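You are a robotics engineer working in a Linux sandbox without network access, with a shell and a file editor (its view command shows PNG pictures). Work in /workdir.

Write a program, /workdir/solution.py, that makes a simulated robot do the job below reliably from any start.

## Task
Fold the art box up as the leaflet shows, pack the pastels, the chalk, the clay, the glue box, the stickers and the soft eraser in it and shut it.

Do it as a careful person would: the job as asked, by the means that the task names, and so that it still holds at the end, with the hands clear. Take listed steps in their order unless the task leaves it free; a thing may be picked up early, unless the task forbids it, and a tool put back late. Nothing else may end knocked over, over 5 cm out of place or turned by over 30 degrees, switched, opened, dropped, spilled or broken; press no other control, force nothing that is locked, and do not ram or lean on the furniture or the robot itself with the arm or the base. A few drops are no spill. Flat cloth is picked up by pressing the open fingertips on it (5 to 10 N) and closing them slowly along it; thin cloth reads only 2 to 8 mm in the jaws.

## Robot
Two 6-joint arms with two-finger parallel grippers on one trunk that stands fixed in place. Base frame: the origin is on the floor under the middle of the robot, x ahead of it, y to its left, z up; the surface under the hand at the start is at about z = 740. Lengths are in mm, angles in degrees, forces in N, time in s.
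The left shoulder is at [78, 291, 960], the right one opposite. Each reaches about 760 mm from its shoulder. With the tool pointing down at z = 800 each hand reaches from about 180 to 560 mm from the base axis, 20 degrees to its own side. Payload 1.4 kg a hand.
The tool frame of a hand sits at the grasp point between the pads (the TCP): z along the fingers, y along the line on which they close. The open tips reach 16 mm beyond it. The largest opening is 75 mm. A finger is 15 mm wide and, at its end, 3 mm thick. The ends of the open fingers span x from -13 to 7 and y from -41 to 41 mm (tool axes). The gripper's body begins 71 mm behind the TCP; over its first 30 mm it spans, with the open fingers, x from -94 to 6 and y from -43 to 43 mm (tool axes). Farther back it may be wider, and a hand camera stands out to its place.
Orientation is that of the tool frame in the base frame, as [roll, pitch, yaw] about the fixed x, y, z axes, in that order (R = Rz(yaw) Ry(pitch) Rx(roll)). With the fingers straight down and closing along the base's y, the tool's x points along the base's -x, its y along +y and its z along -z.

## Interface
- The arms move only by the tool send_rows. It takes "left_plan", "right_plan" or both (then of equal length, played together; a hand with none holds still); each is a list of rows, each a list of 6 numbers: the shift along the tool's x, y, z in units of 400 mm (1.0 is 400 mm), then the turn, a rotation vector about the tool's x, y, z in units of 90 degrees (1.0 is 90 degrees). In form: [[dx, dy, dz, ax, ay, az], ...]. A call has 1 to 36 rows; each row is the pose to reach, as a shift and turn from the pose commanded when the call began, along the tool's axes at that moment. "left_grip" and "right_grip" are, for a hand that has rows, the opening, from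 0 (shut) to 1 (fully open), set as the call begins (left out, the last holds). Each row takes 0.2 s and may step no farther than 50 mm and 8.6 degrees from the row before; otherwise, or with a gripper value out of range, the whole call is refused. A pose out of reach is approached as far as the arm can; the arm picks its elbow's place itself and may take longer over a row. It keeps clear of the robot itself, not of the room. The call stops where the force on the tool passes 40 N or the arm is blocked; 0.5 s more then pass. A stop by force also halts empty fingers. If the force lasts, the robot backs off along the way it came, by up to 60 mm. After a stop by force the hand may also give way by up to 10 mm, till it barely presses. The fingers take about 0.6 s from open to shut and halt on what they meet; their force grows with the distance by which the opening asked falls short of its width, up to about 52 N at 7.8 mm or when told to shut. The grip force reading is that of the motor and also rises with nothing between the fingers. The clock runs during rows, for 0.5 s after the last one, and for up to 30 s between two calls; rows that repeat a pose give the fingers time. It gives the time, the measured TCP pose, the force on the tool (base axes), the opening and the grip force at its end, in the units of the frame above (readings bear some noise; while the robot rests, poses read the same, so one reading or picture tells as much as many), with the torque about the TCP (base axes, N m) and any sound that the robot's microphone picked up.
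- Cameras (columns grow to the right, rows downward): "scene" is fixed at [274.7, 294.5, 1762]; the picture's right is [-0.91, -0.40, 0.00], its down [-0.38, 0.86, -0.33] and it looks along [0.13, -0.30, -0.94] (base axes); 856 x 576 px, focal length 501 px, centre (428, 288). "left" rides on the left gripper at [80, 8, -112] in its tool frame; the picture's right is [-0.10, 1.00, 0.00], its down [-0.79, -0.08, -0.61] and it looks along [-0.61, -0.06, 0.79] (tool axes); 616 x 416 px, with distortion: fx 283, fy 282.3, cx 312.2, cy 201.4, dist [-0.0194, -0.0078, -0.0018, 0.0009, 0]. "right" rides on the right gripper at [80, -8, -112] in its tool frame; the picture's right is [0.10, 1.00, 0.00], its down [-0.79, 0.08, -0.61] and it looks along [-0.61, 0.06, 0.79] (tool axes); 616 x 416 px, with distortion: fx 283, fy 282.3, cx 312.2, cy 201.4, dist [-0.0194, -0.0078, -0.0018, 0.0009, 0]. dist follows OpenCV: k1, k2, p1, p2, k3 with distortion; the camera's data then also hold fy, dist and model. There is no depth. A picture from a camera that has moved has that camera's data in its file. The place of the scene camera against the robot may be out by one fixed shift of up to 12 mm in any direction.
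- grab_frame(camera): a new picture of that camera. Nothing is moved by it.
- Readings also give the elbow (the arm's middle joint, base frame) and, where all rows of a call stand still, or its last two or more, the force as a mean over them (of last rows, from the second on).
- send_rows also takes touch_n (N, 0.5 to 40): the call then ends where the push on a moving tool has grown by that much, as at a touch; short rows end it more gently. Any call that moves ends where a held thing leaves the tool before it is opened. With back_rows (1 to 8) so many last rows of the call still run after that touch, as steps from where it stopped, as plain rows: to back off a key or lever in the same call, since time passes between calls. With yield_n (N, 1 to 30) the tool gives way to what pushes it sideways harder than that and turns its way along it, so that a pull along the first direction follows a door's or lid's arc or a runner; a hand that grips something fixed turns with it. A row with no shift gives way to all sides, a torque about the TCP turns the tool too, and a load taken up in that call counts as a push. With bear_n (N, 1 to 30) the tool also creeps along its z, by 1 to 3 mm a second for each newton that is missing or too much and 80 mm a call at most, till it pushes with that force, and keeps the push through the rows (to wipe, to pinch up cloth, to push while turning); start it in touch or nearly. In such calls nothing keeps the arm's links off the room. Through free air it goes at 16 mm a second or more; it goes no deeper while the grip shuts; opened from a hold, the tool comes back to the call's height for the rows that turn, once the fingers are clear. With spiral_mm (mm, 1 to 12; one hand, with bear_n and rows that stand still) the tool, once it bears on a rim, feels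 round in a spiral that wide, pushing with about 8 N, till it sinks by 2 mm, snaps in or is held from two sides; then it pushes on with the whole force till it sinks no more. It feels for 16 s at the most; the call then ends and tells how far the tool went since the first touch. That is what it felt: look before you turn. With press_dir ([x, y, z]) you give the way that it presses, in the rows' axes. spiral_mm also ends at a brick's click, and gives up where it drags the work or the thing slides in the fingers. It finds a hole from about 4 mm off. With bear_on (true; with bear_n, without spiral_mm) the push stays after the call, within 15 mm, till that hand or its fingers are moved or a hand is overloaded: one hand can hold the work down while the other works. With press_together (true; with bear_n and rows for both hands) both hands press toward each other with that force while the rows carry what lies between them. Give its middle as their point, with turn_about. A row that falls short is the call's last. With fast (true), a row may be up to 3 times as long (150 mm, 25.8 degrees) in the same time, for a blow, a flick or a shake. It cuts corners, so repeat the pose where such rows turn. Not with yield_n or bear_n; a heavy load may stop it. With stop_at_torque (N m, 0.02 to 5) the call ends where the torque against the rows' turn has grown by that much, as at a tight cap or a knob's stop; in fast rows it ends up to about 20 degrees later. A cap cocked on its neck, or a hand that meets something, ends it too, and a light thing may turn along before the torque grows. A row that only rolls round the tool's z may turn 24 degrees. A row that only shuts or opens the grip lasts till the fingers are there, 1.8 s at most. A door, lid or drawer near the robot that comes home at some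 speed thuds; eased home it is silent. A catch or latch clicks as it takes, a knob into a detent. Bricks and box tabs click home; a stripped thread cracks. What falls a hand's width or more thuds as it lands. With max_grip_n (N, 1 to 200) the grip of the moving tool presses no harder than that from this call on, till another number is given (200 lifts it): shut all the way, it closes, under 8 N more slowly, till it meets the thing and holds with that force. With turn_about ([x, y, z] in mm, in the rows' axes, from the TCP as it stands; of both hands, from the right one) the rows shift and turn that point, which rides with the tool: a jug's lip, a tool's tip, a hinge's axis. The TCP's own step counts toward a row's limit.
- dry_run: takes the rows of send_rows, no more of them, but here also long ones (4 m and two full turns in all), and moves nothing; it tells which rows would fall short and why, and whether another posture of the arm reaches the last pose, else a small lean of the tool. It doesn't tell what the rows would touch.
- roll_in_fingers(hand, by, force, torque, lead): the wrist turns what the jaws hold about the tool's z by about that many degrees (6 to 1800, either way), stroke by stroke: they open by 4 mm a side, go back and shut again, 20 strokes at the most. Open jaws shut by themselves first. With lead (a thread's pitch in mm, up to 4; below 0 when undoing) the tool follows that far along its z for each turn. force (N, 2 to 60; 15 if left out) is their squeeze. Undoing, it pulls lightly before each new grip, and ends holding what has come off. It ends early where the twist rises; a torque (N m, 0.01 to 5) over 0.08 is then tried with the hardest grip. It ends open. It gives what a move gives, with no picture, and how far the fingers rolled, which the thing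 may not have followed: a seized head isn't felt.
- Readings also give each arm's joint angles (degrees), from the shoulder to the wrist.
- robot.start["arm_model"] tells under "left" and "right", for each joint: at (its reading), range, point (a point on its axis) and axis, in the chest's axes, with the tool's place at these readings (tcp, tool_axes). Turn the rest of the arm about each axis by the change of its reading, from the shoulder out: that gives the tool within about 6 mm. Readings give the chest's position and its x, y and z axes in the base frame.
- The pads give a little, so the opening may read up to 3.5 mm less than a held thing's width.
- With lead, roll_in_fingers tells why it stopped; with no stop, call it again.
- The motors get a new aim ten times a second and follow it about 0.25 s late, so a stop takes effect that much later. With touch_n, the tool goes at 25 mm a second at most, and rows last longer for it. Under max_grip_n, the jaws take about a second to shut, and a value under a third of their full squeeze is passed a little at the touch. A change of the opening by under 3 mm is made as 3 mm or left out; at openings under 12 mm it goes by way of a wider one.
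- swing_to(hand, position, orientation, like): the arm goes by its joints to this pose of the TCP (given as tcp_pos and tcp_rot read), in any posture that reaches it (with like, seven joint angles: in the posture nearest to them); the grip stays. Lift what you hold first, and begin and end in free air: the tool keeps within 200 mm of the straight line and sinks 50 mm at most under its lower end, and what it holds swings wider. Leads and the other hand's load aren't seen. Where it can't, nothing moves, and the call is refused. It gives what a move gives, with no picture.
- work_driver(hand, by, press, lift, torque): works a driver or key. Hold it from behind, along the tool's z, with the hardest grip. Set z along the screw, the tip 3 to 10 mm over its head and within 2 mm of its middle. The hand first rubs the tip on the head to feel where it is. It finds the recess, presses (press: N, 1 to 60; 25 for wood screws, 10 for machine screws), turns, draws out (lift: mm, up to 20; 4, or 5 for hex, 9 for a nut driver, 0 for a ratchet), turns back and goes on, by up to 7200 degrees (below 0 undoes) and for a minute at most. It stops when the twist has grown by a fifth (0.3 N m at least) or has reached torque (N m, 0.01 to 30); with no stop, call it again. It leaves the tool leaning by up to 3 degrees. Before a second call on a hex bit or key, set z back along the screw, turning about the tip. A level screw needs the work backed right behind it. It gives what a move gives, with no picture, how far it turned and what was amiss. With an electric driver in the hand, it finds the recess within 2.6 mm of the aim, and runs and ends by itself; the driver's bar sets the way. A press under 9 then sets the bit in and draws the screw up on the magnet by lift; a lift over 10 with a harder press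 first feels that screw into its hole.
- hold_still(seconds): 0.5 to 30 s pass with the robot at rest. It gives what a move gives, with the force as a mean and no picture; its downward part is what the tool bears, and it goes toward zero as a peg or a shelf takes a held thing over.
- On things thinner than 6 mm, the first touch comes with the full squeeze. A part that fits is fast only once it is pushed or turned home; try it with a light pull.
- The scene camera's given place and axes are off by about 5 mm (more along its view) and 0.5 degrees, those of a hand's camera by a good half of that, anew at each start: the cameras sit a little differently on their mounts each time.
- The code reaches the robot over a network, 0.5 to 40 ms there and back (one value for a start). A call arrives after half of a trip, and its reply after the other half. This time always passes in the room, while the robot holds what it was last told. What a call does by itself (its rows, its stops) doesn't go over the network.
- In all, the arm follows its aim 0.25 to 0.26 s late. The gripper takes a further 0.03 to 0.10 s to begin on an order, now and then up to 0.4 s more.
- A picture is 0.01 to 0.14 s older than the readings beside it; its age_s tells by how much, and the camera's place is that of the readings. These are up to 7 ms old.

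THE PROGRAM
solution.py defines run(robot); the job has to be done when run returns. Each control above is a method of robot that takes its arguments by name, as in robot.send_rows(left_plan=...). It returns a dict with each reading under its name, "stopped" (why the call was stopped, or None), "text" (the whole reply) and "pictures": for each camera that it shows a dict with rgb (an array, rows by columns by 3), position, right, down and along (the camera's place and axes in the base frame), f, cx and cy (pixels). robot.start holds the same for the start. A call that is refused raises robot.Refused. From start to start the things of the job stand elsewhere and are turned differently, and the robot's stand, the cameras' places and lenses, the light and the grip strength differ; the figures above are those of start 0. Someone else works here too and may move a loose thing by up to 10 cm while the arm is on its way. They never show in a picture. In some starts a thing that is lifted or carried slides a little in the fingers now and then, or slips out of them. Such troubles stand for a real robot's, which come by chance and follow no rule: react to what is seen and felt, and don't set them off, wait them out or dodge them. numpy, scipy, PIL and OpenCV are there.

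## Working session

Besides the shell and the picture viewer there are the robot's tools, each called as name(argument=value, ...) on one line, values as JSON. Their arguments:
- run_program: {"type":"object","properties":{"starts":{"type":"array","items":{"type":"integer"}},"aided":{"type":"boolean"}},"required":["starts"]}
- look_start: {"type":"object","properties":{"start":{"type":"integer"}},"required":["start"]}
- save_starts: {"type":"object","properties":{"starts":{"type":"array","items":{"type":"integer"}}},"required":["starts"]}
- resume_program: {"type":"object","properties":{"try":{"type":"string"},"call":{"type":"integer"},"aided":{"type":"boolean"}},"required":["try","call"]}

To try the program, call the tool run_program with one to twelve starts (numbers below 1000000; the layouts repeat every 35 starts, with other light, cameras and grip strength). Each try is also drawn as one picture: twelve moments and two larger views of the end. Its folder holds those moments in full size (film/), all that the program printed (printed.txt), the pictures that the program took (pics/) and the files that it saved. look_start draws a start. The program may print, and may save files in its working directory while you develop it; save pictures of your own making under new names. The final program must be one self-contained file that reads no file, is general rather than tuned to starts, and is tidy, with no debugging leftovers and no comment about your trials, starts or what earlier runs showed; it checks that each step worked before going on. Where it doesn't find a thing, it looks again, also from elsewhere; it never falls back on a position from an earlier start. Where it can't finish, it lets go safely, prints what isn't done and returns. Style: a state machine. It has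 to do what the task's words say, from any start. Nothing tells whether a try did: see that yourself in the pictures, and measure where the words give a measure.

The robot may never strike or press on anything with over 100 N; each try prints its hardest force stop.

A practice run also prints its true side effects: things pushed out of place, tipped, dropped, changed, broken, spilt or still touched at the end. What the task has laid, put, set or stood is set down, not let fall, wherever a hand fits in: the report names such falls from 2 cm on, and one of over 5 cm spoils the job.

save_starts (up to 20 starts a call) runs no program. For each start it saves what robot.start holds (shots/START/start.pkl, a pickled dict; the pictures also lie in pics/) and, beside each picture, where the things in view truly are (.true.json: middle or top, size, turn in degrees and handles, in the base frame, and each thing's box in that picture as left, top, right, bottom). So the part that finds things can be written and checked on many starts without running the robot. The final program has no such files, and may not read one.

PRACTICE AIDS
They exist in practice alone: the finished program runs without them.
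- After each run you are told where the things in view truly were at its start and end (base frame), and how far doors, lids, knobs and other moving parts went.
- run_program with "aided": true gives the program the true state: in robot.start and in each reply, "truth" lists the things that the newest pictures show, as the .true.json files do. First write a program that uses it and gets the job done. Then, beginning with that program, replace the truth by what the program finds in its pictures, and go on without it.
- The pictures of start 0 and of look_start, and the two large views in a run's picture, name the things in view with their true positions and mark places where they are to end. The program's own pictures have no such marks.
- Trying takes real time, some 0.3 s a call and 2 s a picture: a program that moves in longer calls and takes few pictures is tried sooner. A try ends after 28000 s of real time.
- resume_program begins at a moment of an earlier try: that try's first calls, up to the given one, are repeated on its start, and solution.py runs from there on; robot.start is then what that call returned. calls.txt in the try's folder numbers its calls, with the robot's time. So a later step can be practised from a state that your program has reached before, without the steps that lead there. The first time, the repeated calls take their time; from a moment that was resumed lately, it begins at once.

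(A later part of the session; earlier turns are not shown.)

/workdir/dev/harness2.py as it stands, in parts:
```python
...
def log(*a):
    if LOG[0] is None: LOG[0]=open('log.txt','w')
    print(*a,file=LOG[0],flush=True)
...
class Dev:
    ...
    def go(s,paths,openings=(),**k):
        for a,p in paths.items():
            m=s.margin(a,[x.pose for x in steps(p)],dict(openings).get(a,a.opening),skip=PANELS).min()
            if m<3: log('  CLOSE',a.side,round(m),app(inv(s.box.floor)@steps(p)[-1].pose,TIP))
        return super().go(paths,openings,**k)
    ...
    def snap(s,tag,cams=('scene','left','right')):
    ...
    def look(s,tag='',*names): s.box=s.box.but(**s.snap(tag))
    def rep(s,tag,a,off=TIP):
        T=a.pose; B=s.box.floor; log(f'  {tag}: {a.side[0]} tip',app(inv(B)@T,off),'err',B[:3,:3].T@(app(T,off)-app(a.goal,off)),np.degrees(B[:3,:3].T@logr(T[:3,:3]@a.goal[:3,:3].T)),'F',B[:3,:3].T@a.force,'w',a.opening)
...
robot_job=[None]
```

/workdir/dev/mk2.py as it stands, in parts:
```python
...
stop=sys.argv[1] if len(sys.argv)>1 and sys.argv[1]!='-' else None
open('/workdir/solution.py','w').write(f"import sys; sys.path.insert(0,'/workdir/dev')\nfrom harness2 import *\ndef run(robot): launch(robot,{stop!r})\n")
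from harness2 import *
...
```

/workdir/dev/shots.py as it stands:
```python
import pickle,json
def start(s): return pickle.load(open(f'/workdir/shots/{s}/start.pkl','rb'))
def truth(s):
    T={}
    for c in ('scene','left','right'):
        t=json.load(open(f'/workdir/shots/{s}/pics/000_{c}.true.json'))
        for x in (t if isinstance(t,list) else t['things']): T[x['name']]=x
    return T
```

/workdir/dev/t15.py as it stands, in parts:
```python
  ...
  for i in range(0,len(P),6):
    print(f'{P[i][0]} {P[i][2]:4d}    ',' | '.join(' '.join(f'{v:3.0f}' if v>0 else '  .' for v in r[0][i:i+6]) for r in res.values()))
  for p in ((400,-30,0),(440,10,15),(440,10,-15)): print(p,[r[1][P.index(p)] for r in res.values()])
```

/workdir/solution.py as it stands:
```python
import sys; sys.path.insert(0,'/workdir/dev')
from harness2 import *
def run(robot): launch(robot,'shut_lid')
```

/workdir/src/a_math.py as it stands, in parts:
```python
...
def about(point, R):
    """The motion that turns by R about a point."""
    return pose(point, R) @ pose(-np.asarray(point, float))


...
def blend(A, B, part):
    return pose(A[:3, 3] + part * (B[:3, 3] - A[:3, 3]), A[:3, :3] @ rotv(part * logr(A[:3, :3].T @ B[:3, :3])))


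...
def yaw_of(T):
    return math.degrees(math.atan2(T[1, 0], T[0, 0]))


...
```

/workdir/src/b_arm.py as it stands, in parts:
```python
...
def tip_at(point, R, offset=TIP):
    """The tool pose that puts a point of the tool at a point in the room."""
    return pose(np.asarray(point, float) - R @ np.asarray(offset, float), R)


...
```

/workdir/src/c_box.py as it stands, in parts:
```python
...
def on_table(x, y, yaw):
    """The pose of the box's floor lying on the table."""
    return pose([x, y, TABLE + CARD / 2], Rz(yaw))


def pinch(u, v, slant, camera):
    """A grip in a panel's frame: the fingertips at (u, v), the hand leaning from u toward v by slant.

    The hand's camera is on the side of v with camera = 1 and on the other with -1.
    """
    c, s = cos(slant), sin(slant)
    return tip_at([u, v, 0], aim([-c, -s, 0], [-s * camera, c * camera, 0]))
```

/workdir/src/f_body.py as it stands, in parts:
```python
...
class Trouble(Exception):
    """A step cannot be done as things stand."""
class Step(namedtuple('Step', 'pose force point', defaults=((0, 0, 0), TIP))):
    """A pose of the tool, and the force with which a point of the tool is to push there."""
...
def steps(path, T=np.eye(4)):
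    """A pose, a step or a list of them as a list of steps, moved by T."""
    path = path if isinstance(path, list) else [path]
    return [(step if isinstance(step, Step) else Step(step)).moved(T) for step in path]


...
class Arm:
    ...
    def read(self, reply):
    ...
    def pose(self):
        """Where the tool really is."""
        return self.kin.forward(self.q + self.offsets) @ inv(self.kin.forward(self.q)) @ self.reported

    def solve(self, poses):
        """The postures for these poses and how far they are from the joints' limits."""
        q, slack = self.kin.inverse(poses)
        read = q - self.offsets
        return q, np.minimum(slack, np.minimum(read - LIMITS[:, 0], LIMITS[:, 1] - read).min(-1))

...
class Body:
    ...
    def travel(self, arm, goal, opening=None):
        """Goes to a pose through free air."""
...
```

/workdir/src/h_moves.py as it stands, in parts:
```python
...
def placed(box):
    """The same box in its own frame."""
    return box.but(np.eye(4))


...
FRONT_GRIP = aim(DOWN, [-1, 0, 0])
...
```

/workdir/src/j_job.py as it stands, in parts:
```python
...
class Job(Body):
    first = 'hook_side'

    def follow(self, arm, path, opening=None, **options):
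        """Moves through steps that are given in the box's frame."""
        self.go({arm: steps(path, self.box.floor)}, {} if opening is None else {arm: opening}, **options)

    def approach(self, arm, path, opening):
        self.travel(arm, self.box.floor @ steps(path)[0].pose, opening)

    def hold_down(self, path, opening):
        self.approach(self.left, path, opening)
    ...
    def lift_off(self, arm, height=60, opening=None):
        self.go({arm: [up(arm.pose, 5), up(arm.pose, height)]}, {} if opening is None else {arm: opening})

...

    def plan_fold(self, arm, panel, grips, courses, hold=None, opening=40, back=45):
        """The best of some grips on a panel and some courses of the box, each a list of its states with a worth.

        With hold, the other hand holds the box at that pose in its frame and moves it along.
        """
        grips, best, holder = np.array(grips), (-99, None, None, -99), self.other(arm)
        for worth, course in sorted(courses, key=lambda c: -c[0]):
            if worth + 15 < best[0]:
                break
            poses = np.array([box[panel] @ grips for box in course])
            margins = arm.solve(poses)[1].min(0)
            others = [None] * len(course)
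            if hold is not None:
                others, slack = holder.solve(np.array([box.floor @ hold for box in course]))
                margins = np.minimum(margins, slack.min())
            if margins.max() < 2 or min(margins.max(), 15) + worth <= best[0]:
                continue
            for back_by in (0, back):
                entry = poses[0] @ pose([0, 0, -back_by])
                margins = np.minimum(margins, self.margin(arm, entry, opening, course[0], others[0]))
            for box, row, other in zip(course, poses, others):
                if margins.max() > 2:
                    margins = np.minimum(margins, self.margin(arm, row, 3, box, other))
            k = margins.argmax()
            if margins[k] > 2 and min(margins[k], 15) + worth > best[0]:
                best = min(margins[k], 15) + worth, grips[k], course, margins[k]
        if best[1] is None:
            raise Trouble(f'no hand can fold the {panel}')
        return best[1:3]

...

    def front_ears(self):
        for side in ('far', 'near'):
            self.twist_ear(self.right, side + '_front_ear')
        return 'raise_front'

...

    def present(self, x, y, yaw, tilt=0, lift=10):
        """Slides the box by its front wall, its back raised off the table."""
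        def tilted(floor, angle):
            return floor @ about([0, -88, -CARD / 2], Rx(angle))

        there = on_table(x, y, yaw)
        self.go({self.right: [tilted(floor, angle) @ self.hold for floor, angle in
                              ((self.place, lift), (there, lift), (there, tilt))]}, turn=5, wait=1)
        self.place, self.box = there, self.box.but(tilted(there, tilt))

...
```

```bash
cd /workdir; python3 - <<'E'
s=open('src/j_job.py').read()
i=s.index("    def plan_fold"); j=s.index("    def front_ears")
s=s[:i]+'''    def places(self):
        """Where the box could be put for a fold, each place with its worth: the nearer, the better."""
        here = self.box.floor
        if self.hold is None:
            return [(0, here)]
        grid = itertools.product(range(370, 471, 25), range(-130, 71, 25), range(-30, 46, 8))
        return [(0, here)] + [(-3 - gap(here, on_table(*p)) @ [0.02, 0.1], on_table(*p)) for p in grid]

    def plan_fold(self, arm, panel, grips, courses):
        """Chooses a place for the box, a grip on the panel and a course.

        A course is a worth and a list of the box's states in its own frame.
        """
        holder, grips, options = self.other(arm), np.array(grips), []
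        costs, places = map(np.array, zip(*self.places()))
        for worth, course in courses:
            poses = np.array([box[panel] @ grips for box in course])
            slack = arm.solve(places[:, None, None] @ poses[::3])[1].min(1)
            if self.hold is not None:
                holds = np.array([box.floor @ self.hold for box in course])
                slack = np.minimum(slack, holder.solve(places[:, None] @ holds)[1].min(1)[:, None])
            options += [(worth + costs[p], slack[p, g], places[p], grips[g], course) for p, g in np.argwhere(slack > 2)]
        best = -99, None
        for worth, margin, place, grip, course in sorted(options, key=lambda o: -o[0] - min(o[1], 15))[:400]:
            if worth + min(margin, 15) <= best[0]:
                break
            course = [box.but(place @ box.floor) for box in course]
            checks = [(box, 0, 3) for box in course[::-2]] + [(course[0], back, FOLD_OPENING) for back in (0, FOLD_ENTRY)]
            for box, back, opening in checks:
                other = None if self.hold is None else holder.solve(box.floor @ self.hold)[0]
                margin = min(margin, self.margin(arm, [box[panel] @ grip @ pose([0, 0, -back])], opening, box, other)[0])
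                if margin < 2 or worth + min(margin, 15) <= best[0]:
                    break
            else:
                best = worth + min(margin, 15), (place, grip, course)
        if best[1] is None:
            raise Trouble(f'the {panel} is out of reach')
        self.log('plan', panel, round(best[0]), best[1][0][:2, 3], round(yaw_of(best[1][0])), best[1][1][:3, 2] * 10, best[1][1][:3, 0] * 10)
        return best[1]

    def fold(self, arm, panel, grips, courses, ease):
        """Grips a panel, takes the box through a course and on through ease(its last state), and lets go."""
        place, grip, course = self.plan_fold(arm, panel, grips, courses)
        if gap(place, self.box.floor).max() > 0.1:
            self.present(place)
            self.look('presented', panel, 'back')
        if gap(course[0].floor, self.box.floor)[1] > 5:
            self.go({self.right: course[0].floor @ self.hold}, turn=4, wait=1)
            self.box = self.box.but(course[0].floor)
            self.look('tilted', panel, 'back')

        def both(states):
            paths = {arm: [box[panel] @ grip for box in states]}
            return paths if self.hold is None else {**paths, self.right: [box.floor @ self.hold for box in states]}

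        entry = self.box[panel] @ grip
        self.travel(arm, entry @ pose([0, 0, -FOLD_ENTRY]), FOLD_OPENING)
        self.go({arm: entry}, wait=1)
        self.go(both(course[:1]), {arm: 0}, wait=3)
        self.rep('grip', arm)
        self.go(both(course[1:]), wait=1)
        self.rep('bent', arm); self.snap('bent', ('left', 'right'))
        rest = ease(course[-1])
        self.go(both(rest), wait=1)
        self.box = rest[-1]
        self.grip(arm, 25, 3)
        self.go({arm: arm.goal @ pose([0, 0, -FOLD_ENTRY])})
        self.look('folded', panel, 'back')
        return course[-1].angles[panel]

    def twist_ear(self, arm, ear):
        upward = 1 if self.box[ear][2, 1] > 0 else -1
        grips = [pinch(43, 7 * upward, slant * upward, camera) for slant in (78, 90, 105) for camera in (1, -1)]
        for _ in range(3):
            box = placed(self.box)
            now = box.angles[ear]
            courses = [((end - 158) / 2 - lead / 4, course(box.but(**{ear: now + lead}), **{ear: end}))
                       for lead in (0, 10) for end in (158, 152, 100, 85, 70) if end > now + 45]
            if self.fold(arm, ear, grips, courses, lambda box: course(box, **{ear: box.angles[ear] / 2 + 6})) > 150:
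                break

'''+s[j:]
i=s.index("    def present")
s=s[:i]+'''    def present(self, place):
        """Slides the box to a place by its front wall, its back raised off the table."""
        lift = 12 if self.box.angles['back'] < 25 else 3
        self.go({self.left: up(self.left.goal, 40)})
        self.go({self.right: [floor @ self.hold for floor in (tilted(self.box.floor, lift), tilted(place, lift), place)]},
                turn=5, wait=1)
        self.box = self.box.but(place)

    def take_tray(self):
        left, right = self.left, self.right
        self.hold = tip_at([0, -83.2, 18], FRONT_GRIP)
        self.approach(right, up(self.hold, 55), 36)
        self.follow(right, self.hold, wait=1)
        self.grip(right, 0)
        self.lift_off(left, 70)
        return 'back_ears'

    def back_ears(self):
        for side in ('near', 'far'):
            self.twist_ear(self.left, side + '_back_ear')
        return 'raise_lid'

    def raise_lid(self):
        box = placed(self.box).but(back=0)
        courses = [(-abs(flap) / 10, course(box.but(tilted(box.floor, 14), back=-3), box.floor, back=92, flap=flap)) for flap in (0, -10, 10)]
        self.fold(self.left, 'flap', FLAP_GRIPS, courses, lambda box: course(box, back=47, flap=0))
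        return 'fold_wings'

    def fold_wings(self):
        for side, way in (('far', 1), ('near', -1)):
            wing, box = side + '_wing', placed(self.box)
            grips = [pinch(36, 48 * way, slant * way, way) for slant in (45, 52, 60)]
            courses = [(-abs(last - 47) / 10, course(box, back=last, **{wing: 156})) for last in (35, 47, 60, 75)]
            self.fold(self.left, wing, grips, courses, lambda box: course(box, back=47, **{wing: 84}))
        return 'fold_flap'

    def fold_flap(self):
        courses = [((end - 150) / 3 + last / 10, course(placed(self.box), back=last, flap=end))
                   for end in (150, 140, 130, 120) for last in (10, 20, 35)]
        self.fold(self.left, 'flap', FLAP_GRIPS, courses, lambda box: course(box, back=45, flap=box.angles['flap'] / 2 + 6))
        return 'shut_lid'
'''
s=s.replace("    first = 'hook_side'\n","    first = 'hook_side'\n    hold = None  # the right hand's pose in the box's frame while it holds the front wall\n")
open('src/j_job.py','w').write(s)
open('src/h_moves.py','a').write('''

FOLD_OPENING, FOLD_ENTRY = 44, 45
FLAP_GRIPS = [pinch(32, v, slant, camera) for v, slant in ((-50, -40), (0, -20), (0, 0), (0, 20), (50, 40)) for camera in (1, -1)]


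def course(box, floor=None, **angles):
    """The states of the box on its way to other angles, and to another pose."""
    return [box.but(None if floor is None else blend(box.floor, floor, min(1, 2 * part)),
                    **{name: box.angles[name] * (1 - part) + angle * part for name, angle in angles.items()})
            for part in np.linspace(0, 1, 13)]


def tilted(floor, angle):
    """The floor, turned up about its front edge."""
    return floor @ about([0, -88, -CARD / 2], Rx(angle))
''')
E
python3 dev/mk2.py shut_lid
```

```text
 [-0.5 -0.2 -0.3] w 2
== take_tray at call 76, 200 s, cpu 0.1
== back_ears at call 80, 207 s, cpu 0.0
plan near_back_ear 4 [470.  70.] -30 [ 2.6 -9.7  0. ] [-9.7 -2.6  0. ]
  CLOSE right -24 [15.8 73.8 18. ]
  grip: l tip [-121.7  121.2   33.4] err [0. 0. 0.] [-0.  0.  0.] F [-0.2 -0.  -0.4] w 2
  bent: l tip [-85.4  43.3  33.4] err [ 0. -0.  0.] [ 0. -0. -0.] F [-0.2 -0.  -0.4] w 2
                                  ~~~~~~~~~~~~~~~~^^
  File "/workdir/src/j_job.py", line 215, in back_ears
    self.twist_ear(self.left, side + '_back_ear')
    ~~~~~~~~~~~~~~^^^^^^^^^^^^^^^^^^^^^^^^^^^^^^^
  File "/workdir/src/j_job.py", line 152, in twist_ear
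    if self.fold(arm, ear, grips, courses, lambda box: course(box, **{ear: box.angles[ear] / 2 + 6})) > 150:
       ~~~~~~~~~^^^^^^^^^^^^^^^^^^^^^^^^^^^^^^^^^^^^^^^^^^^^^^^^^^^^^^^^^^^^^^^^^^^^^^^^^^^^^^^^^^^^^
  File "/workdir/src/j_job.py", line 116, in fold
    place, grip, course = self.plan_fold(arm, panel, grips, courses)
                          ~~~~~~~~~~~~~~^^^^^^^^^^^^^^^^^^^^^^^^^^^^
  File "/workdir/src/j_job.py", line 110, in plan_fold
    raise Trouble(f'the {panel} is out of reach')
lib.Trouble: the far_back_ear is out of reach
```

```bash
cd /workdir; python3 - <<'E'
s=open('src/j_job.py').read()
i=s.index("    def plan_fold"); j=s.index("        if gap(course[0].floor, self.box.floor)[1] > 5")
s=s[:i]+'''    def choose(self, arm, ways):
        """Chooses one of some ways to do a step and a place for the box, and takes the box there."""
        holder, options = self.other(arm), []
        costs, places = map(np.array, zip(*self.places()))
        for way in ways:
            slack = arm.solve(places[:, None] @ np.array([step.pose for step in way.path]))[1].min(1)
            if self.hold is not None:
                holds = np.array([box.floor @ self.hold for box in way.states[::4]])
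                slack = np.minimum(slack, holder.solve(places[:, None] @ holds)[1].min(1))
            options += [(way.worth + costs[k], slack[k], places[k], way) for k in np.flatnonzero(slack > 2)]
        best = -99, None
        for worth, margin, place, way in sorted(options, key=lambda o: -o[0] - min(o[1], 12))[:1500]:
            if worth + min(margin, 12) <= best[0]:
                break
            for box, step, opening in list(zip(way.states, way.path, way.openings))[::-1]:
                box = box.but(place @ box.floor)
                other = None if self.hold is None else holder.solve(box.floor @ self.hold)[0]
                margin = min(margin, self.margin(arm, [place @ step.pose], opening, box, other)[0])
                if margin < 2 or worth + min(margin, 12) <= best[0]:
                    break
            else:
                best = worth + min(margin, 12), (place, way)
        if best[1] is None:
            raise Trouble(f'the {arm.side} hand cannot reach its work')
        place, way = best[1]
        self.log('plan', round(best[0]), place[:2, 3], round(yaw_of(place)), way.path[1].pose[:3, 2] * 10, way.path[1].pose[:3, 0] * 10)
        if gap(place, self.box.floor).max() > 0.1:
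            self.present(place)
        return way

    def fold(self, arm, panel, grips, courses, ease):
        """Grips a panel, takes the box through a course and on through ease(its last state), and lets go."""
        way = self.choose(arm, [fold_way(panel, grip, *course) for grip in grips for course in courses])
        grip = inv(way.states[1][panel]) @ way.path[1].pose
        course = [box.but(self.box.floor @ box.floor) for box in way.states[1:]]
'''+s[j:]
s=s.replace("""        self.go({self.left: up(self.left.goal, 40)})
""","""        self.travel(self.left, pose([330, 380, 960], FRONT_GRIP))
""").replace("""        self.box = self.box.but(place)

    def take""","""        self.box = self.box.but(place)
        self.look('presented', 'back')

    def take""")
s=s.replace("courses = [((end - 158) / 2 - lead / 4,","courses = [((end - 158) / 2 - lead / 4,")
s=s.replace("""            self.twist_ear(self.left, side + '_back_ear')
""","""            left, ear = self.left, side + '_back_ear'
            path = self.choose(left, [sweep_way(self.box, ear, lean, camera) for lean in (0, 15, 30) for camera in (1, -1)]).path
            self.approach(left, path, SWEEP_OPENING)
            self.follow(left, path[1], wait=1)
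            self.follow(left, path[2:6], stride=12); self.rep('half', left); self.snap('half', ('left',))
            self.follow(left, path[6:-2], stride=12); self.rep('swept', left); self.snap('swept', ('left',))
            self.follow(left, path[-2], 0, stride=8, wait=2); self.rep('pinched', left); self.snap('pinched', ('left',))
            self.follow(left, path[-1], 40, stride=10)
            self.box = self.box.but(**{ear: 92})
            self.look('ear', ear)
""")
open('src/j_job.py','w').write(s)
open('src/h_moves.py','a').write('''

Way = namedtuple('Way', 'worth states path openings')  # the box's state and the jaws' opening at each step of a path


def fold_way(panel, grip, worth, states):
    """The hand slips over a panel and follows it through the states."""
    path = [states[0][panel] @ grip @ pose([0, 0, -FOLD_ENTRY])] + [box[panel] @ grip for box in states]
    return Way(worth, states[:1] + states, steps(path), [FOLD_OPENING] * 2 + [3] * (len(states) - 1))


SWEEP_OPENING = 62


def sweep_way(box, ear, lean, camera):
    """One finger sweeps an ear round into the box, and the jaws press it flat on its side wall."""
    box = placed(box)
    side, end = np.sign(box[ear][:2, 3])
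    R = aim([0, -sin(lean) * end, -cos(lean)], [0, camera * end, 0])
    finger = np.sign(-side * R[0, 1])
    point = (-7, finger * (SWEEP_OPENING / 2 + 5), TIP[2] - 18)
    angles = [box.angles[ear]] * 2 + list(np.linspace(box.angles[ear], 135, 9))
    states, path = [box.but(**{ear: angle}) for angle in angles + [178, 90]], []
    for state, clear in zip(states, [24, 24] + [11] * 9):
        spot = app(state[ear], [35, 0, -clear])
        push = 0.5 + max(state.angles[ear], 0) / 150 if clear < 20 else 0
        path.append(Step(tip_at([*spot[:2], 46], R, point), state[ear][:3, 2] * push, point))
    shut = tip_at([side * 100, end * 47, 28], R)
    path = [Step(up(path[0].pose, 55))] + path[1:] + [Step(shut), Step(up(shut, 60))]
    return Way(lean * camera / 30, states, path, [SWEEP_OPENING] * 11 + [5, 40])
''')
E
python3 dev/mk2.py shut_lid
```

```text
f: l tip [131.5 116.5  26.9] err [ 0. -0.  0.] [-0. -0.  0.] F [-0.2  0.1 -0.4] w 62.0
  swept: l tip [105.   63.3  26.9] err [-0. -0.  0.] [-0. -0. -0.] F [-0.2  0.1 -0.4] w 62.0
  pinched: l tip [100.  47.  28.] err [-0. -0.  0.] [ 0.  0. -0.] F [-0.2  0.1 -0.4] w 2
== raise_lid at call 94, 238 s, cpu 0.2
plan 6 [ 445. -130.] -6 [ 6.4 -7.5 -1.5] [-7.7 -6.3 -1.2]
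  grip: l tip [-50.  334.5 -13. ] err [ 0. -0. -0.] [0. 0. 0.] F [-0.2 -0.  -0.4] w 2
  bent: l tip [-50.  133.4 200.5] err [-0. -0. -0.] [-0. -0. -0.] F [-0.2 -0.  -0.4] w 2
== fold_wings at call 104, 260 s, cpu 0.4
                                  ~~~~~~~~~~~~~~~~^^
  File "/workdir/src/j_job.py", line 236, in fold_wings
    self.fold(self.left, wing, grips, courses, lambda box: course(box, back=47, **{wing: 84}))
    ~~~~~~~~~^^^^^^^^^^^^^^^^^^^^^^^^^^^^^^^^^^^^^^^^^^^^^^^^^^^^^^^^^^^^^^^^^^^^^^^^^^^^^^^^^
  File "/workdir/src/j_job.py", line 114, in fold
    way = self.choose(arm, [fold_way(panel, grip, *course) for grip in grips for course in courses])
  File "/workdir/src/j_job.py", line 105, in choose
    raise Trouble(f'the {arm.side} hand cannot reach its work')
lib.Trouble: the left hand cannot reach its work
```

```bash
cd /workdir/dev; cat > t16.py <<'E'
import sys; sys.argv=['x','fold_wings']
exec(open('mk2.py').read().replace("open('/workdir/solution.py','w').write","str"))
j=robot_job[0]; L,R=j.left,j.right
for side,way in (('far',1),('near',-1)):
  for P in ((440,-70,33),(400,-110,40)):
    wing=side+'_wing'; box=placed(j.box); F=on_table(*P)
    for sl in (45,60):
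      for last in (35,60):
        w=fold_way(wing,pinch(36,48*way,sl*way,way),0,course(box,back=last,**{wing:156}))
        o=R.solve(F@j.hold)[0]
        print(side,P,sl,last,np.array([j.margin(L,[F@s.pose],op,b.but(F),o)[0] for b,s,op in zip(w.states,w.path,w.openings)]).round(),L.solve(F@w.path[0].pose)[0].round(),L.solve(F@w.path[-1].pose)[0].round())
E
python3 t16.py | tail -16
```

```text
far (440, -70, 33) 45 35 [-35. -14. -18. -17. -11.  -3.   6.  16.  27.  38.  40.  40.  26.   1.] [ -7.  83.  14. 123.  42. -10.] [ 49.   6. 149. -14. 125. -66.]
far (440, -70, 33) 45 60 [-35. -14. -22. -27. -26. -25. -23. -22.  -8.   2.  12.  23.  26.   1.] [ -7.  83.  14. 123.  42. -10.] [ 51.  22. 108.  38. 129. -65.]
far (440, -70, 33) 60 35 [ 7. 20. 17. 16. 19. 23. 29. 36. 40. 40. 40. 35. 15. -6.] [-8. 49. 68. 80. 42.  5.] [ 40.  -3. 158. -21. 105. -76.]
far (440, -70, 33) 60 60 [ 7. 20. 15. 11.  9.  8. 10. 13. 17. 23. 29. 35. 15. -6.] [-8. 49. 68. 80. 42.  5.] [ 46.  13. 115.  31. 114. -74.]
far (400, -110, 40) 45 35 [ 9. 22. 18. 16. 16. 17. 21. 25. 30. 36. 40. 40. 26.  1.] [-4. 45. 85. 79. 36.  3.] [ 68.  13. 137.  13. 138. -35.]
far (400, -110, 40) 45 60 [ 9. 22. 16. 10.  6.  2. -1. -2. -1.  1.  6. 12. 20.  1.] [-4. 45. 85. 79. 36.  3.] [ 63.  30.  95.  58. 131. -41.]
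far (400, -110, 40) 60 35 [35. 36. 40. 40. 39. 39. 40. 40. 40. 40. 40. 35. 15. -6.] [ -4.  25. 108.  52.  39.  21.] [ 64.  -0. 151.  -6. 126. -50.]
far (400, -110, 40) 60 60 [35. 36. 40. 34. 29. 25. 23. 21. 22. 23. 26. 31. 15. -6.] [ -4.  25. 108.  52.  39.  21.] [ 59.  17. 107.  43. 119. -53.]
near (440, -70, 33) 45 35 [-28. -41. -19.   0.  21.  32.  31.  31.  32.  33.  35.  38.  26.   1.] [100.  24. 120.  51. 148. -20.] [ 18.  25. 118.  44.  40.   4.]
near (440, -70, 33) 45 60 [-28. -41. -14.   9.  25.  18.   5.  -1.   3.   1.   1.   2.   5.   1.] [100.  24. 120.  51. 148. -20.] [28. 40. 80. 76. 52. 20.]
near (440, -70, 33) 60 35 [ -5. -31.  -2.  13.  29.  40.  40.  40.  40.  40.  40.  35.  15.  -6.] [ 99.   3. 137.  30. 140. -41.] [ 18.  10. 136.  19.  43.  20.]
near (440, -70, 33) 60 60 [ -5. -31.   3.  22.  40.  37.  32.  27.  24.  22.  22.  23.  15.  -6.] [ 99.   3. 137.  30. 140. -41.] [30. 25. 97. 57. 58. 32.]
near (400, -110, 40) 45 35 [-28. -46. -19.  -6.   2.  10.  18.  25.  30.  37.  40.  40.  26.   1.] [104.  46.  83.  80. 144.  -2.] [ 34.  12. 138.  12.  43.  37.]
near (400, -110, 40) 45 60 [-28. -46. -14.   2.   2. -15.  -2.  -3.  -2.  -5.   6.  12.  20.   1.] [104.  46.  83.  80. 144.  -2.] [38. 30. 95. 57. 49. 42.]
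near (400, -110, 40) 60 35 [ -6. -31. -12.  -6.   2.  10.  17.  23.  29.  34.  38.  35.  15.  -6.] [105.  27. 106.  54. 140. -20.] [ 37.  -1. 152.  -7.  55.  51.]
near (400, -110, 40) 60 60 [ -6. -31.  -9.   3.  18.  25.  16.  11.  13.  23.  26.  31.  15.  -6.] [105.  27. 106.  54. 140. -20.] [ 42.  17. 108.  43.  61.  54.]
```

```bash
cd /workdir; sed -i 's/\*\*{wing: 156}/**{wing: 151}/; s/\*\*{wing: 84}/**{wing: 82}/' src/j_job.py; python3 dev/mk2.py shut_lid
```

```text
  0. -0.] F [-0.2  0.1 -0.4] w 2
== raise_lid at call 94, 238 s, cpu 0.2
plan 6 [ 445. -130.] -6 [ 6.4 -7.5 -1.5] [-7.7 -6.3 -1.2]
  grip: l tip [-50.  334.5 -13. ] err [ 0. -0. -0.] [0. 0. 0.] F [-0.2 -0.  -0.4] w 2
  bent: l tip [-50.  133.4 200.5] err [-0. -0. -0.] [-0. -0. -0.] F [-0.2 -0.  -0.4] w 2
== fold_wings at call 104, 260 s, cpu 0.4
plan 2 [ 395. -130.] 42 [-7.1 -4.8 -5.2] [-7.1  4.8  5.2]
  grip: l tip [133.1 211.1 133.5] err [-0. -0.  0.] [-0. -0. -0.] F [-0.1  0.2 -0.4] w 2
  bent: l tip [ 65.6 198.4 145.4] err [ 0. -0.  0.] [-0.  0.  0.] F [-0.1  0.2 -0.4] w 2
                                  ~~~~~~~~~~~~~~~~^^
  File "/workdir/src/j_job.py", line 236, in fold_wings
    self.fold(self.left, wing, grips, courses, lambda box: course(box, back=47, **{wing: 82}))
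    ~~~~~~~~~^^^^^^^^^^^^^^^^^^^^^^^^^^^^^^^^^^^^^^^^^^^^^^^^^^^^^^^^^^^^^^^^^^^^^^^^^^^^^^^^^
  File "/workdir/src/j_job.py", line 114, in fold
    way = self.choose(arm, [fold_way(panel, grip, *course) for grip in grips for course in courses])
  File "/workdir/src/j_job.py", line 105, in choose
    raise Trouble(f'the {arm.side} hand cannot reach its work')
lib.Trouble: the left hand cannot reach its work
```

```bash
cd /workdir/dev; cat > t16.py <<'E'
import sys; sys.argv=['x','fold_wings']
exec(open('mk2.py').read().replace("open('/workdir/solution.py','w').write","str"))
j=robot_job[0]; L,R=j.left,j.right
def ev(F,ways):
    o,s=R.solve(F@j.hold); best=(-99,None)
    for tag,w in ways:
        m=min(s,L.solve(F@np.array([x.pose for x in w.path]))[1].min())
        for b,x,op in zip(w.states,w.path,w.openings):
            if m<=max(best[0],0): break
            m=min(m,j.margin(L,[F@x.pose],op,b.but(F),o,skip=('flap','lid') if op<5 else ())[0])
        else: best=max(best,(m,tag))
    return best
side,way='near',-1; wing=side+'_wing'; box=placed(j.box)
def W(a0,a1,sls,cams,b0=47): return [((sl,c,last),fold_way(wing,pinch(36,48*way if sl>20 else 10*way,sl*way,c*way),0,course(box.but(back=b0,**{wing:a0}),back=last,**{wing:a1}))) for sl in sls for c in cams for last in (25,47,70)]
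sets=[W(0,151,(45,60,70),(1,)),W(0,90,(30,45,60,80),(1,-1)),W(48,151,(45,60),(1,)),W(0,151,(45,60),(1,),56)]
for x in (400,450,500):
    for yaw in (-15,0,15,30,45,60):
        rows=[[ev(on_table(x,y,yaw),S) for y in (-160,-110,-60,-10,40)] for S in sets]
        print(x,f'{yaw:4d}',' | '.join(' '.join(f'{v:3.0f}' if v>0 else '  .' for v,_ in r) for r in rows),max(rows[0],key=lambda t:t[0])[1],max(rows[1],key=lambda t:t[0])[1])
E
python3 t16.py | tail -18
```

```text
400  -15   .   .   .   .   . |  29  31  32  27  25 |   .   .   .   .   . |   .   .   .   .   . None (60, -1, 25)
400    0   .   .   .   .   . |   6  11  11  11  11 |  21  14   8   4   1 |   .   .   .   .   . None (60, -1, 25)
400   15   .   .   .   .   . |   .   .   3   9  10 |  28  28  28  26  17 |   .   .   .   .   . None (80, -1, 25)
400   30   .   .   .   .   . |   .   .   .   .   . |   9   9   9   9   9 |   .   .   .   .   . None None
400   45   .   .   .   .   . |   .   .   .   .   . |   .   .   .   .   . |   .   .   .   .   . None None
400   60   .   .   .   .   . |   .   .   .   .   . |   .   .   .   .   . |   .   .   .   .   . None None
450  -15   .   .   .   .   . |  31  31  26  27  24 |   .   .   .   .   . |   .   .   .   .   . None (60, -1, 25)
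450    0   0   .   .   .   . |   9  17  20  22  12 |   8   3   .   .   . |   1   .   .   .   . (60, 1, 25) (60, -1, 25)
450   15   .   .   .   .   . |   .   .   5  10   0 |  33  30  22  12   0 |   .   .   .   .   . None (80, -1, 25)
450   30   .   .   .   .   . |   .   .   .   .   . |  25  19  11   1   . |   .   .   .   .   . None None
450   45   .   .   .   .   . |   .   .   .   .   . |   .  11   2   .   . |   .   .   .   .   . None None
450   60   .   .   .   .   . |   .   .   .   .   . |   .   .   .   .   . |   .   .   .   .   . None None
500  -15   .   .   .   .   . |  27  25  22  14   3 |   .   .   .   .   . |   .   .   .   .   . None (60, -1, 25)
500    0   .   .   .   .   . |  10  17  10   1   . |   .   .   .   .   . |   .   .   .   .   . None (60, -1, 25)
500   15  10   5   .   .   . |  10   5   .   .   . |  10   5   .   .   . |  10   5   .   .   . (60, 1, 25) (60, 1, 25)
500   30   .   .   .   .   . |   1   .   .   .   . |   1   .   .   .   . |   1   .   .   .   . None (80, 1, 25)
500   45   .   .   .   .   . |   .   .   .   .   . |   .   .   .   .   . |   .   .   .   .   . None None
500   60   .   .   .   .   . |   .   .   .   .   . |   .   .   .   .   . |   .   .   .   .   . None None
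```

```bash
cd /workdir; python3 - <<'E'
s=open('src/j_job.py').read()
i=s.index("        for side, way in (('far', 1), ('near', -1)):"); j=s.index("        return 'fold_flap'")
s=s[:i]+'''        for side, way in (('near', -1), ('far', 1)):
            wing = side + '_wing'
            grips = [pinch(36, 48 * way, slant * way, camera) for slant in (45, 60, 80) for camera in (1, -1)]
            for _ in range(3):
                box = placed(self.box)
                courses = [(min(end - 151, 0) / 5 - abs(last - 40) / 10, course(box, back=last, **{wing: end}))
                           for last in (25, 47, 70) for end in (151, 110, 90) if end > 2 * box.angles[wing] + 10 or end > 150]
                if self.fold(self.left, wing, grips, courses, lambda box: course(box, back=47, **{wing: box.angles[wing] / 2 + 7})) > 150:
                    break
'''+s[j:]
open('src/j_job.py','w').write(s)
E
python3 dev/mk2.py shut_lid
```

```text
181.5] err [-0.  0.  0.] [-0. -0.  0.] F [-0.1  0.2 -0.4] w 2
  bent: l tip [ -0.  271.8  53.5] err [-0. -0. -0.] [ 0. -0.  0.] F [-0.1  0.2 -0.4] w 2
  CLOSE left -2 [-15.4 201.2 216.6]
                                  ~~~~~~~~~~~~~~~~^^
  File "/workdir/src/j_job.py", line 246, in fold_flap
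    self.fold(self.left, 'flap', FLAP_GRIPS, courses, lambda box: course(box, back=45, flap=box.angles['flap'] / 2 + 6))
    ~~~~~~~~~^^^^^^^^^^^^^^^^^^^^^^^^^^^^^^^^^^^^^^^^^^^^^^^^^^^^^^^^^^^^^^^^^^^^^^^^^^^^^^^^^^^^^^^^^^^^^^^^^^^^^^^^^^^
  File "/workdir/src/j_job.py", line 137, in fold
    self.go({arm: arm.goal @ pose([0, 0, -FOLD_ENTRY])})
    ~~~~~~~^^^^^^^^^^^^^^^^^^^^^^^^^^^^^^^^^^^^^^^^^^^^^
  File "/workdir/dev/harness2.py", line 47, in go
    return super().go(paths,openings,**k)
           ~~~~~~~~~~^^^^^^^^^^^^^^^^^^^^
  File "/workdir/src/f_body.py", line 166, in go
    commands = {arm: [arm.command_for(step) for step in path] for arm, path in paths.items()}
                      ~~~~~~~~~~~~~~~^^^^^^
  File "/workdir/src/f_body.py", line 63, in command_for
    raise Trouble(f'a pose is out of reach of the {self.side} arm')
lib.Trouble: a pose is out of reach of the left arm
```

```bash
cd /workdir; python3 - <<'E'
s=open('src/j_job.py').read()
s=s.replace("def fold(self, arm, panel, grips, courses, ease):","def fold(self, arm, panel, grips, courses):")
i=s.index("        self.go(both(course[1:]), wait=1)"); j=s.index("        self.grip(arm, 25, 3)")
s=s[:i]+'''        self.go(both(course[1:13]), wait=1)
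        self.rep('bent', arm); self.snap('bent', ('left', 'right'))
        self.go(both(course[13:]), wait=1)
        self.box = course[-1]
'''+s[j:]
s=s.replace("return course[-1].angles[panel]","return course[12].angles[panel]").replace("for box in way.states[1:]]","for box in way.states[1:-1]]")
s=s.replace("course(box.but(**{ear: now + lead}), **{ear: end}))","course(box.but(**{ear: now + lead}), {ear: end}, {ear: end / 2 + 6}))").replace(", lambda box: course(box, **{ear: box.angles[ear] / 2 + 6}))",")")
s=s.replace("back=-3), box.floor, back=92, flap=flap))","back=-3), dict(back=92, flap=flap), dict(back=47, flap=0), box.floor))").replace(", lambda box: course(box, back=47, flap=0))",")")
s=s.replace("course(box, back=last, **{wing: end}))","course(box, {'back': last, wing: end}, {'back': 45, wing: end / 2 + 7}))").replace(", lambda box: course(box, back=47, **{wing: box.angles[wing] / 2 + 7}))",")")
s=s.replace("course(placed(self.box), back=last, flap=end))","course(placed(self.box), dict(back=last, flap=end), dict(back=40, flap=end / 2 + 6)))").replace(", lambda box: course(box, back=45, flap=box.angles['flap'] / 2 + 6))",")")
open('src/j_job.py','w').write(s)
s=open('src/h_moves.py').read()
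i=s.index("def course("); j=s.index("def tilted")
s=s[:i]+'''def course(box, farthest, rest, floor=None):
    """The states of the box on its way to the farthest angles, and on to those at which it is let go."""
    def toward(first, angles, part):
        return first.but(**{name: first.angles[name] * (1 - part) + angle * part for name, angle in angles.items()})

    states = [toward(box, farthest, part) for part in np.linspace(0, 1, 13)]
    if floor is not None:
        states = [state.but(blend(box.floor, floor, min(k / 6, 1))) for k, state in enumerate(states)]
    return states + [toward(states[-1], rest, part) for part in np.linspace(0, 1, 6)[1:]]


'''+s[j:]
i=s.index("    path = [states[0][panel] @ grip @ pose([0, 0, -FOLD_ENTRY])]"); j=s.index("SWEEP_OPENING = 62")
s=s[:i]+'''    path, clear = [box[panel] @ grip for box in states], pose([0, 0, -FOLD_ENTRY])
    return Way(worth, states[:1] + states + states[-1:], steps([path[0] @ clear] + path + [path[-1] @ clear]),
               [FOLD_OPENING] * 2 + [3] * (len(states) - 1) + [25])


'''+s[j:]
open('src/h_moves.py','w').write(s)
E
python3 dev/mk2.py shut_lid
```

```text
== carry_blank at call 14, 40 s, cpu 0.1
== raise_sides at call 24, 62 s, cpu 0.1
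  CLOSE right 1 [ 41.3 -10.6  14.6]
== front_ears at call 33, 103 s, cpu 0.1
plan 12 [400. -72.] -10 [ -0.2  -0.  -10. ] [ 6.2 -7.9 -0.1]
plan -34 [400. -72.] -10 [-1.4 -2.  -9.7] [-6.  -7.6  2.5]
plan 12 [400. -72.] -10 [ 1.9 -2.  -9.6] [-6.3  7.3 -2.7]
== raise_front at call 55, 155 s, cpu 0.3
== roll_front at call 61, 172 s, cpu 0.0
== take_tray at call 76, 197 s, cpu 0.0
== back_ears at call 80, 204 s, cpu 0.0
plan 13 [400. -72.] -10 [ 0.  -5.  -8.7] [ 0.   8.7 -5. ]
plan 7 [370. -80.] 10 [ 0.  -5.  -8.7] [ 0.   8.7 -5. ]
== raise_lid at call 94, 235 s, cpu 0.2
plan 6 [ 445. -130.] -6 [ 6.4 -7.5 -1.5] [-7.7 -6.3 -1.2]
== fold_wings at call 104, 257 s, cpu 0.5
plan 2 [ 445. -130.] -6 [ 5.  -5.9 -6.3] [-8.7 -3.4 -3.7]
plan 4 [ 420. -130.] 10 [ 3.3 -0.6 -9.4] [3.3 9.4 0.6]
plan 3 [ 370. -130.] 42 [-7.1 -5.  -5. ] [-7.1  5.   5. ]
== fold_flap at call 129, 312 s, cpu 14.8
plan 2 [370. -80.] 2 [ 3.4 -6.6 -6.6] [-9.4 -2.4 -2.4]
== shut_lid at call 138, 331 s, cpu 5.4
 mock ok
```

```bash
cd /workdir; ls -la . src dev; cat solution.py; wc -l src/*.py
```

```text
.:
total 36
drwxr-xr-x  8 agent agent 4096 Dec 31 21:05 .
drwxr-xr-x 22 root  root  4096 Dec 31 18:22 ..
drwxr-xr-x  3 agent agent 4096 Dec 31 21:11 dev
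drwxr-xr-x  2 agent agent 4096 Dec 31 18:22 pics
drwxr-xr-x 34 agent agent 4096 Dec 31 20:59 runs
drwxr-xr-x 37 agent agent 4096 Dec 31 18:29 shots
-rw-r--r--  1 agent agent  110 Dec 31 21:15 solution.py
drwxr-xr-x  2 agent agent 4096 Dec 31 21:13 src
drwxr-xr-x  3 agent agent 4096 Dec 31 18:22 start0

dev:
total 196
drwxr-xr-x 3 agent agent 4096 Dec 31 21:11 .
drwxr-xr-x 8 agent agent 4096 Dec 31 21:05 ..
drwxr-xr-x 2 agent agent 4096 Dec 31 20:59 __pycache__
-rw-r--r-- 1 agent agent 3476 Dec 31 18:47 base.py
-rw-r--r-- 1 agent agent  834 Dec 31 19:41 coll.py
-rw-r--r-- 1 agent agent 6718 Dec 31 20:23 core.py
-rw-r--r-- 1 agent agent 1439 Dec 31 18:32 e1.py
-rw-r--r-- 1 agent agent 1315 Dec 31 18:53 e2.py
-rw-r--r-- 1 agent agent  956 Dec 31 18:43 e3.py
-rw-r--r-- 1 agent agent 2264 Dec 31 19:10 e4.py
-rw-r--r-- 1 agent agent 1171 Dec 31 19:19 e5.py
-rw-r--r-- 1 agent agent  871 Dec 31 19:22 e6.py
-rw-r--r-- 1 agent agent  879 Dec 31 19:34 e7.py
-rw-r--r-- 1 agent agent 2872 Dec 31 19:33 geo.py
-rw-r--r-- 1 agent agent 4481 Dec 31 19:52 harness.py
-rw-r--r-- 1 agent agent 5694 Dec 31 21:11 harness2.py
-rw-r--r-- 1 agent agent 9438 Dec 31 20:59 job.py
-rw-r--r-- 1 agent agent  235 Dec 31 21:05 lib.py
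-rw-r--r-- 1 agent agent 1214 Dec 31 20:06 mk.py
-rw-r--r-- 1 agent agent 1624 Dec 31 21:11 mk2.py
-rw-r--r-- 1 agent agent 1850 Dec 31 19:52 mock.py
-rw-r--r-- 1 agent agent 4080 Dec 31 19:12 mot.py
-rw-r--r-- 1 agent agent 1174 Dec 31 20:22 ov.py
-rw-r--r-- 1 agent agent  319 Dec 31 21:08 shots.py
-rw-r--r-- 1 agent agent  744 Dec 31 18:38 show.py
-rw-r--r-- 1 agent agent  597 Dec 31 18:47 t1.py
-rw-r--r-- 1 agent agent 1290 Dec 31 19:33 t10.py
-rw-r--r-- 1 agent agent  572 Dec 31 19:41 t11.py
-rw-r--r-- 1 agent agent  438 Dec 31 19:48 t12.py
-rw-r--r-- 1 agent agent 1416 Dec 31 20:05 t13.py
-rw-r--r-- 1 agent agent  507 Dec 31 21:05 t14.py
-rw-r--r-- 1 agent agent 2609 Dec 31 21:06 t15.py
-rw-r--r-- 1 agent agent 1277 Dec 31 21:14 t16.py
-rw-r--r-- 1 agent agent 1805 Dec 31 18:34 t2.py
-rw-r--r-- 1 agent agent 4392 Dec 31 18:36 t3.py
-rw-r--r-- 1 agent agent 2405 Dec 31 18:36 t4.py
-rw-r--r-- 1 agent agent  911 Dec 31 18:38 t5.py
-rw-r--r-- 1 agent agent  810 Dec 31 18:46 t6.py
-rw-r--r-- 1 agent agent  791 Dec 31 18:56 t7.py
-rw-r--r-- 1 agent agent  792 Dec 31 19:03 t8.py
-rw-r--r-- 1 agent agent  843 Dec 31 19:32 t9.py
-rw-r--r-- 1 agent agent  871 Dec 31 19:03 top.py
-rw-r--r-- 1 agent agent  889 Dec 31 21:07 top2.py

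src:
total 60
drwxr-xr-x 2 agent agent  4096 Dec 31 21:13 .
drwxr-xr-x 8 agent agent  4096 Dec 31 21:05 ..
-rw-r--r-- 1 agent agent  2858 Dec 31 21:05 a_math.py
-rw-r--r-- 1 agent agent  5534 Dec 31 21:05 b_arm.py
-rw-r--r-- 1 agent agent  3937 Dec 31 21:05 c_box.py
-rw-r--r-- 1 agent agent 10205 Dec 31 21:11 f_body.py
-rw-r--r-- 1 agent agent  7673 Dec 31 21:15 h_moves.py
-rw-r--r-- 1 agent agent 12454 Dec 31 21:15 j_job.py
import sys; sys.path.insert(0,'/workdir/dev')
from harness2 import *
def run(robot): launch(robot,'shut_lid')
  113 src/a_math.py
   99 src/b_arm.py
   91 src/c_box.py
  198 src/f_body.py
  156 src/h_moves.py
  246 src/j_job.py
  903 total
```

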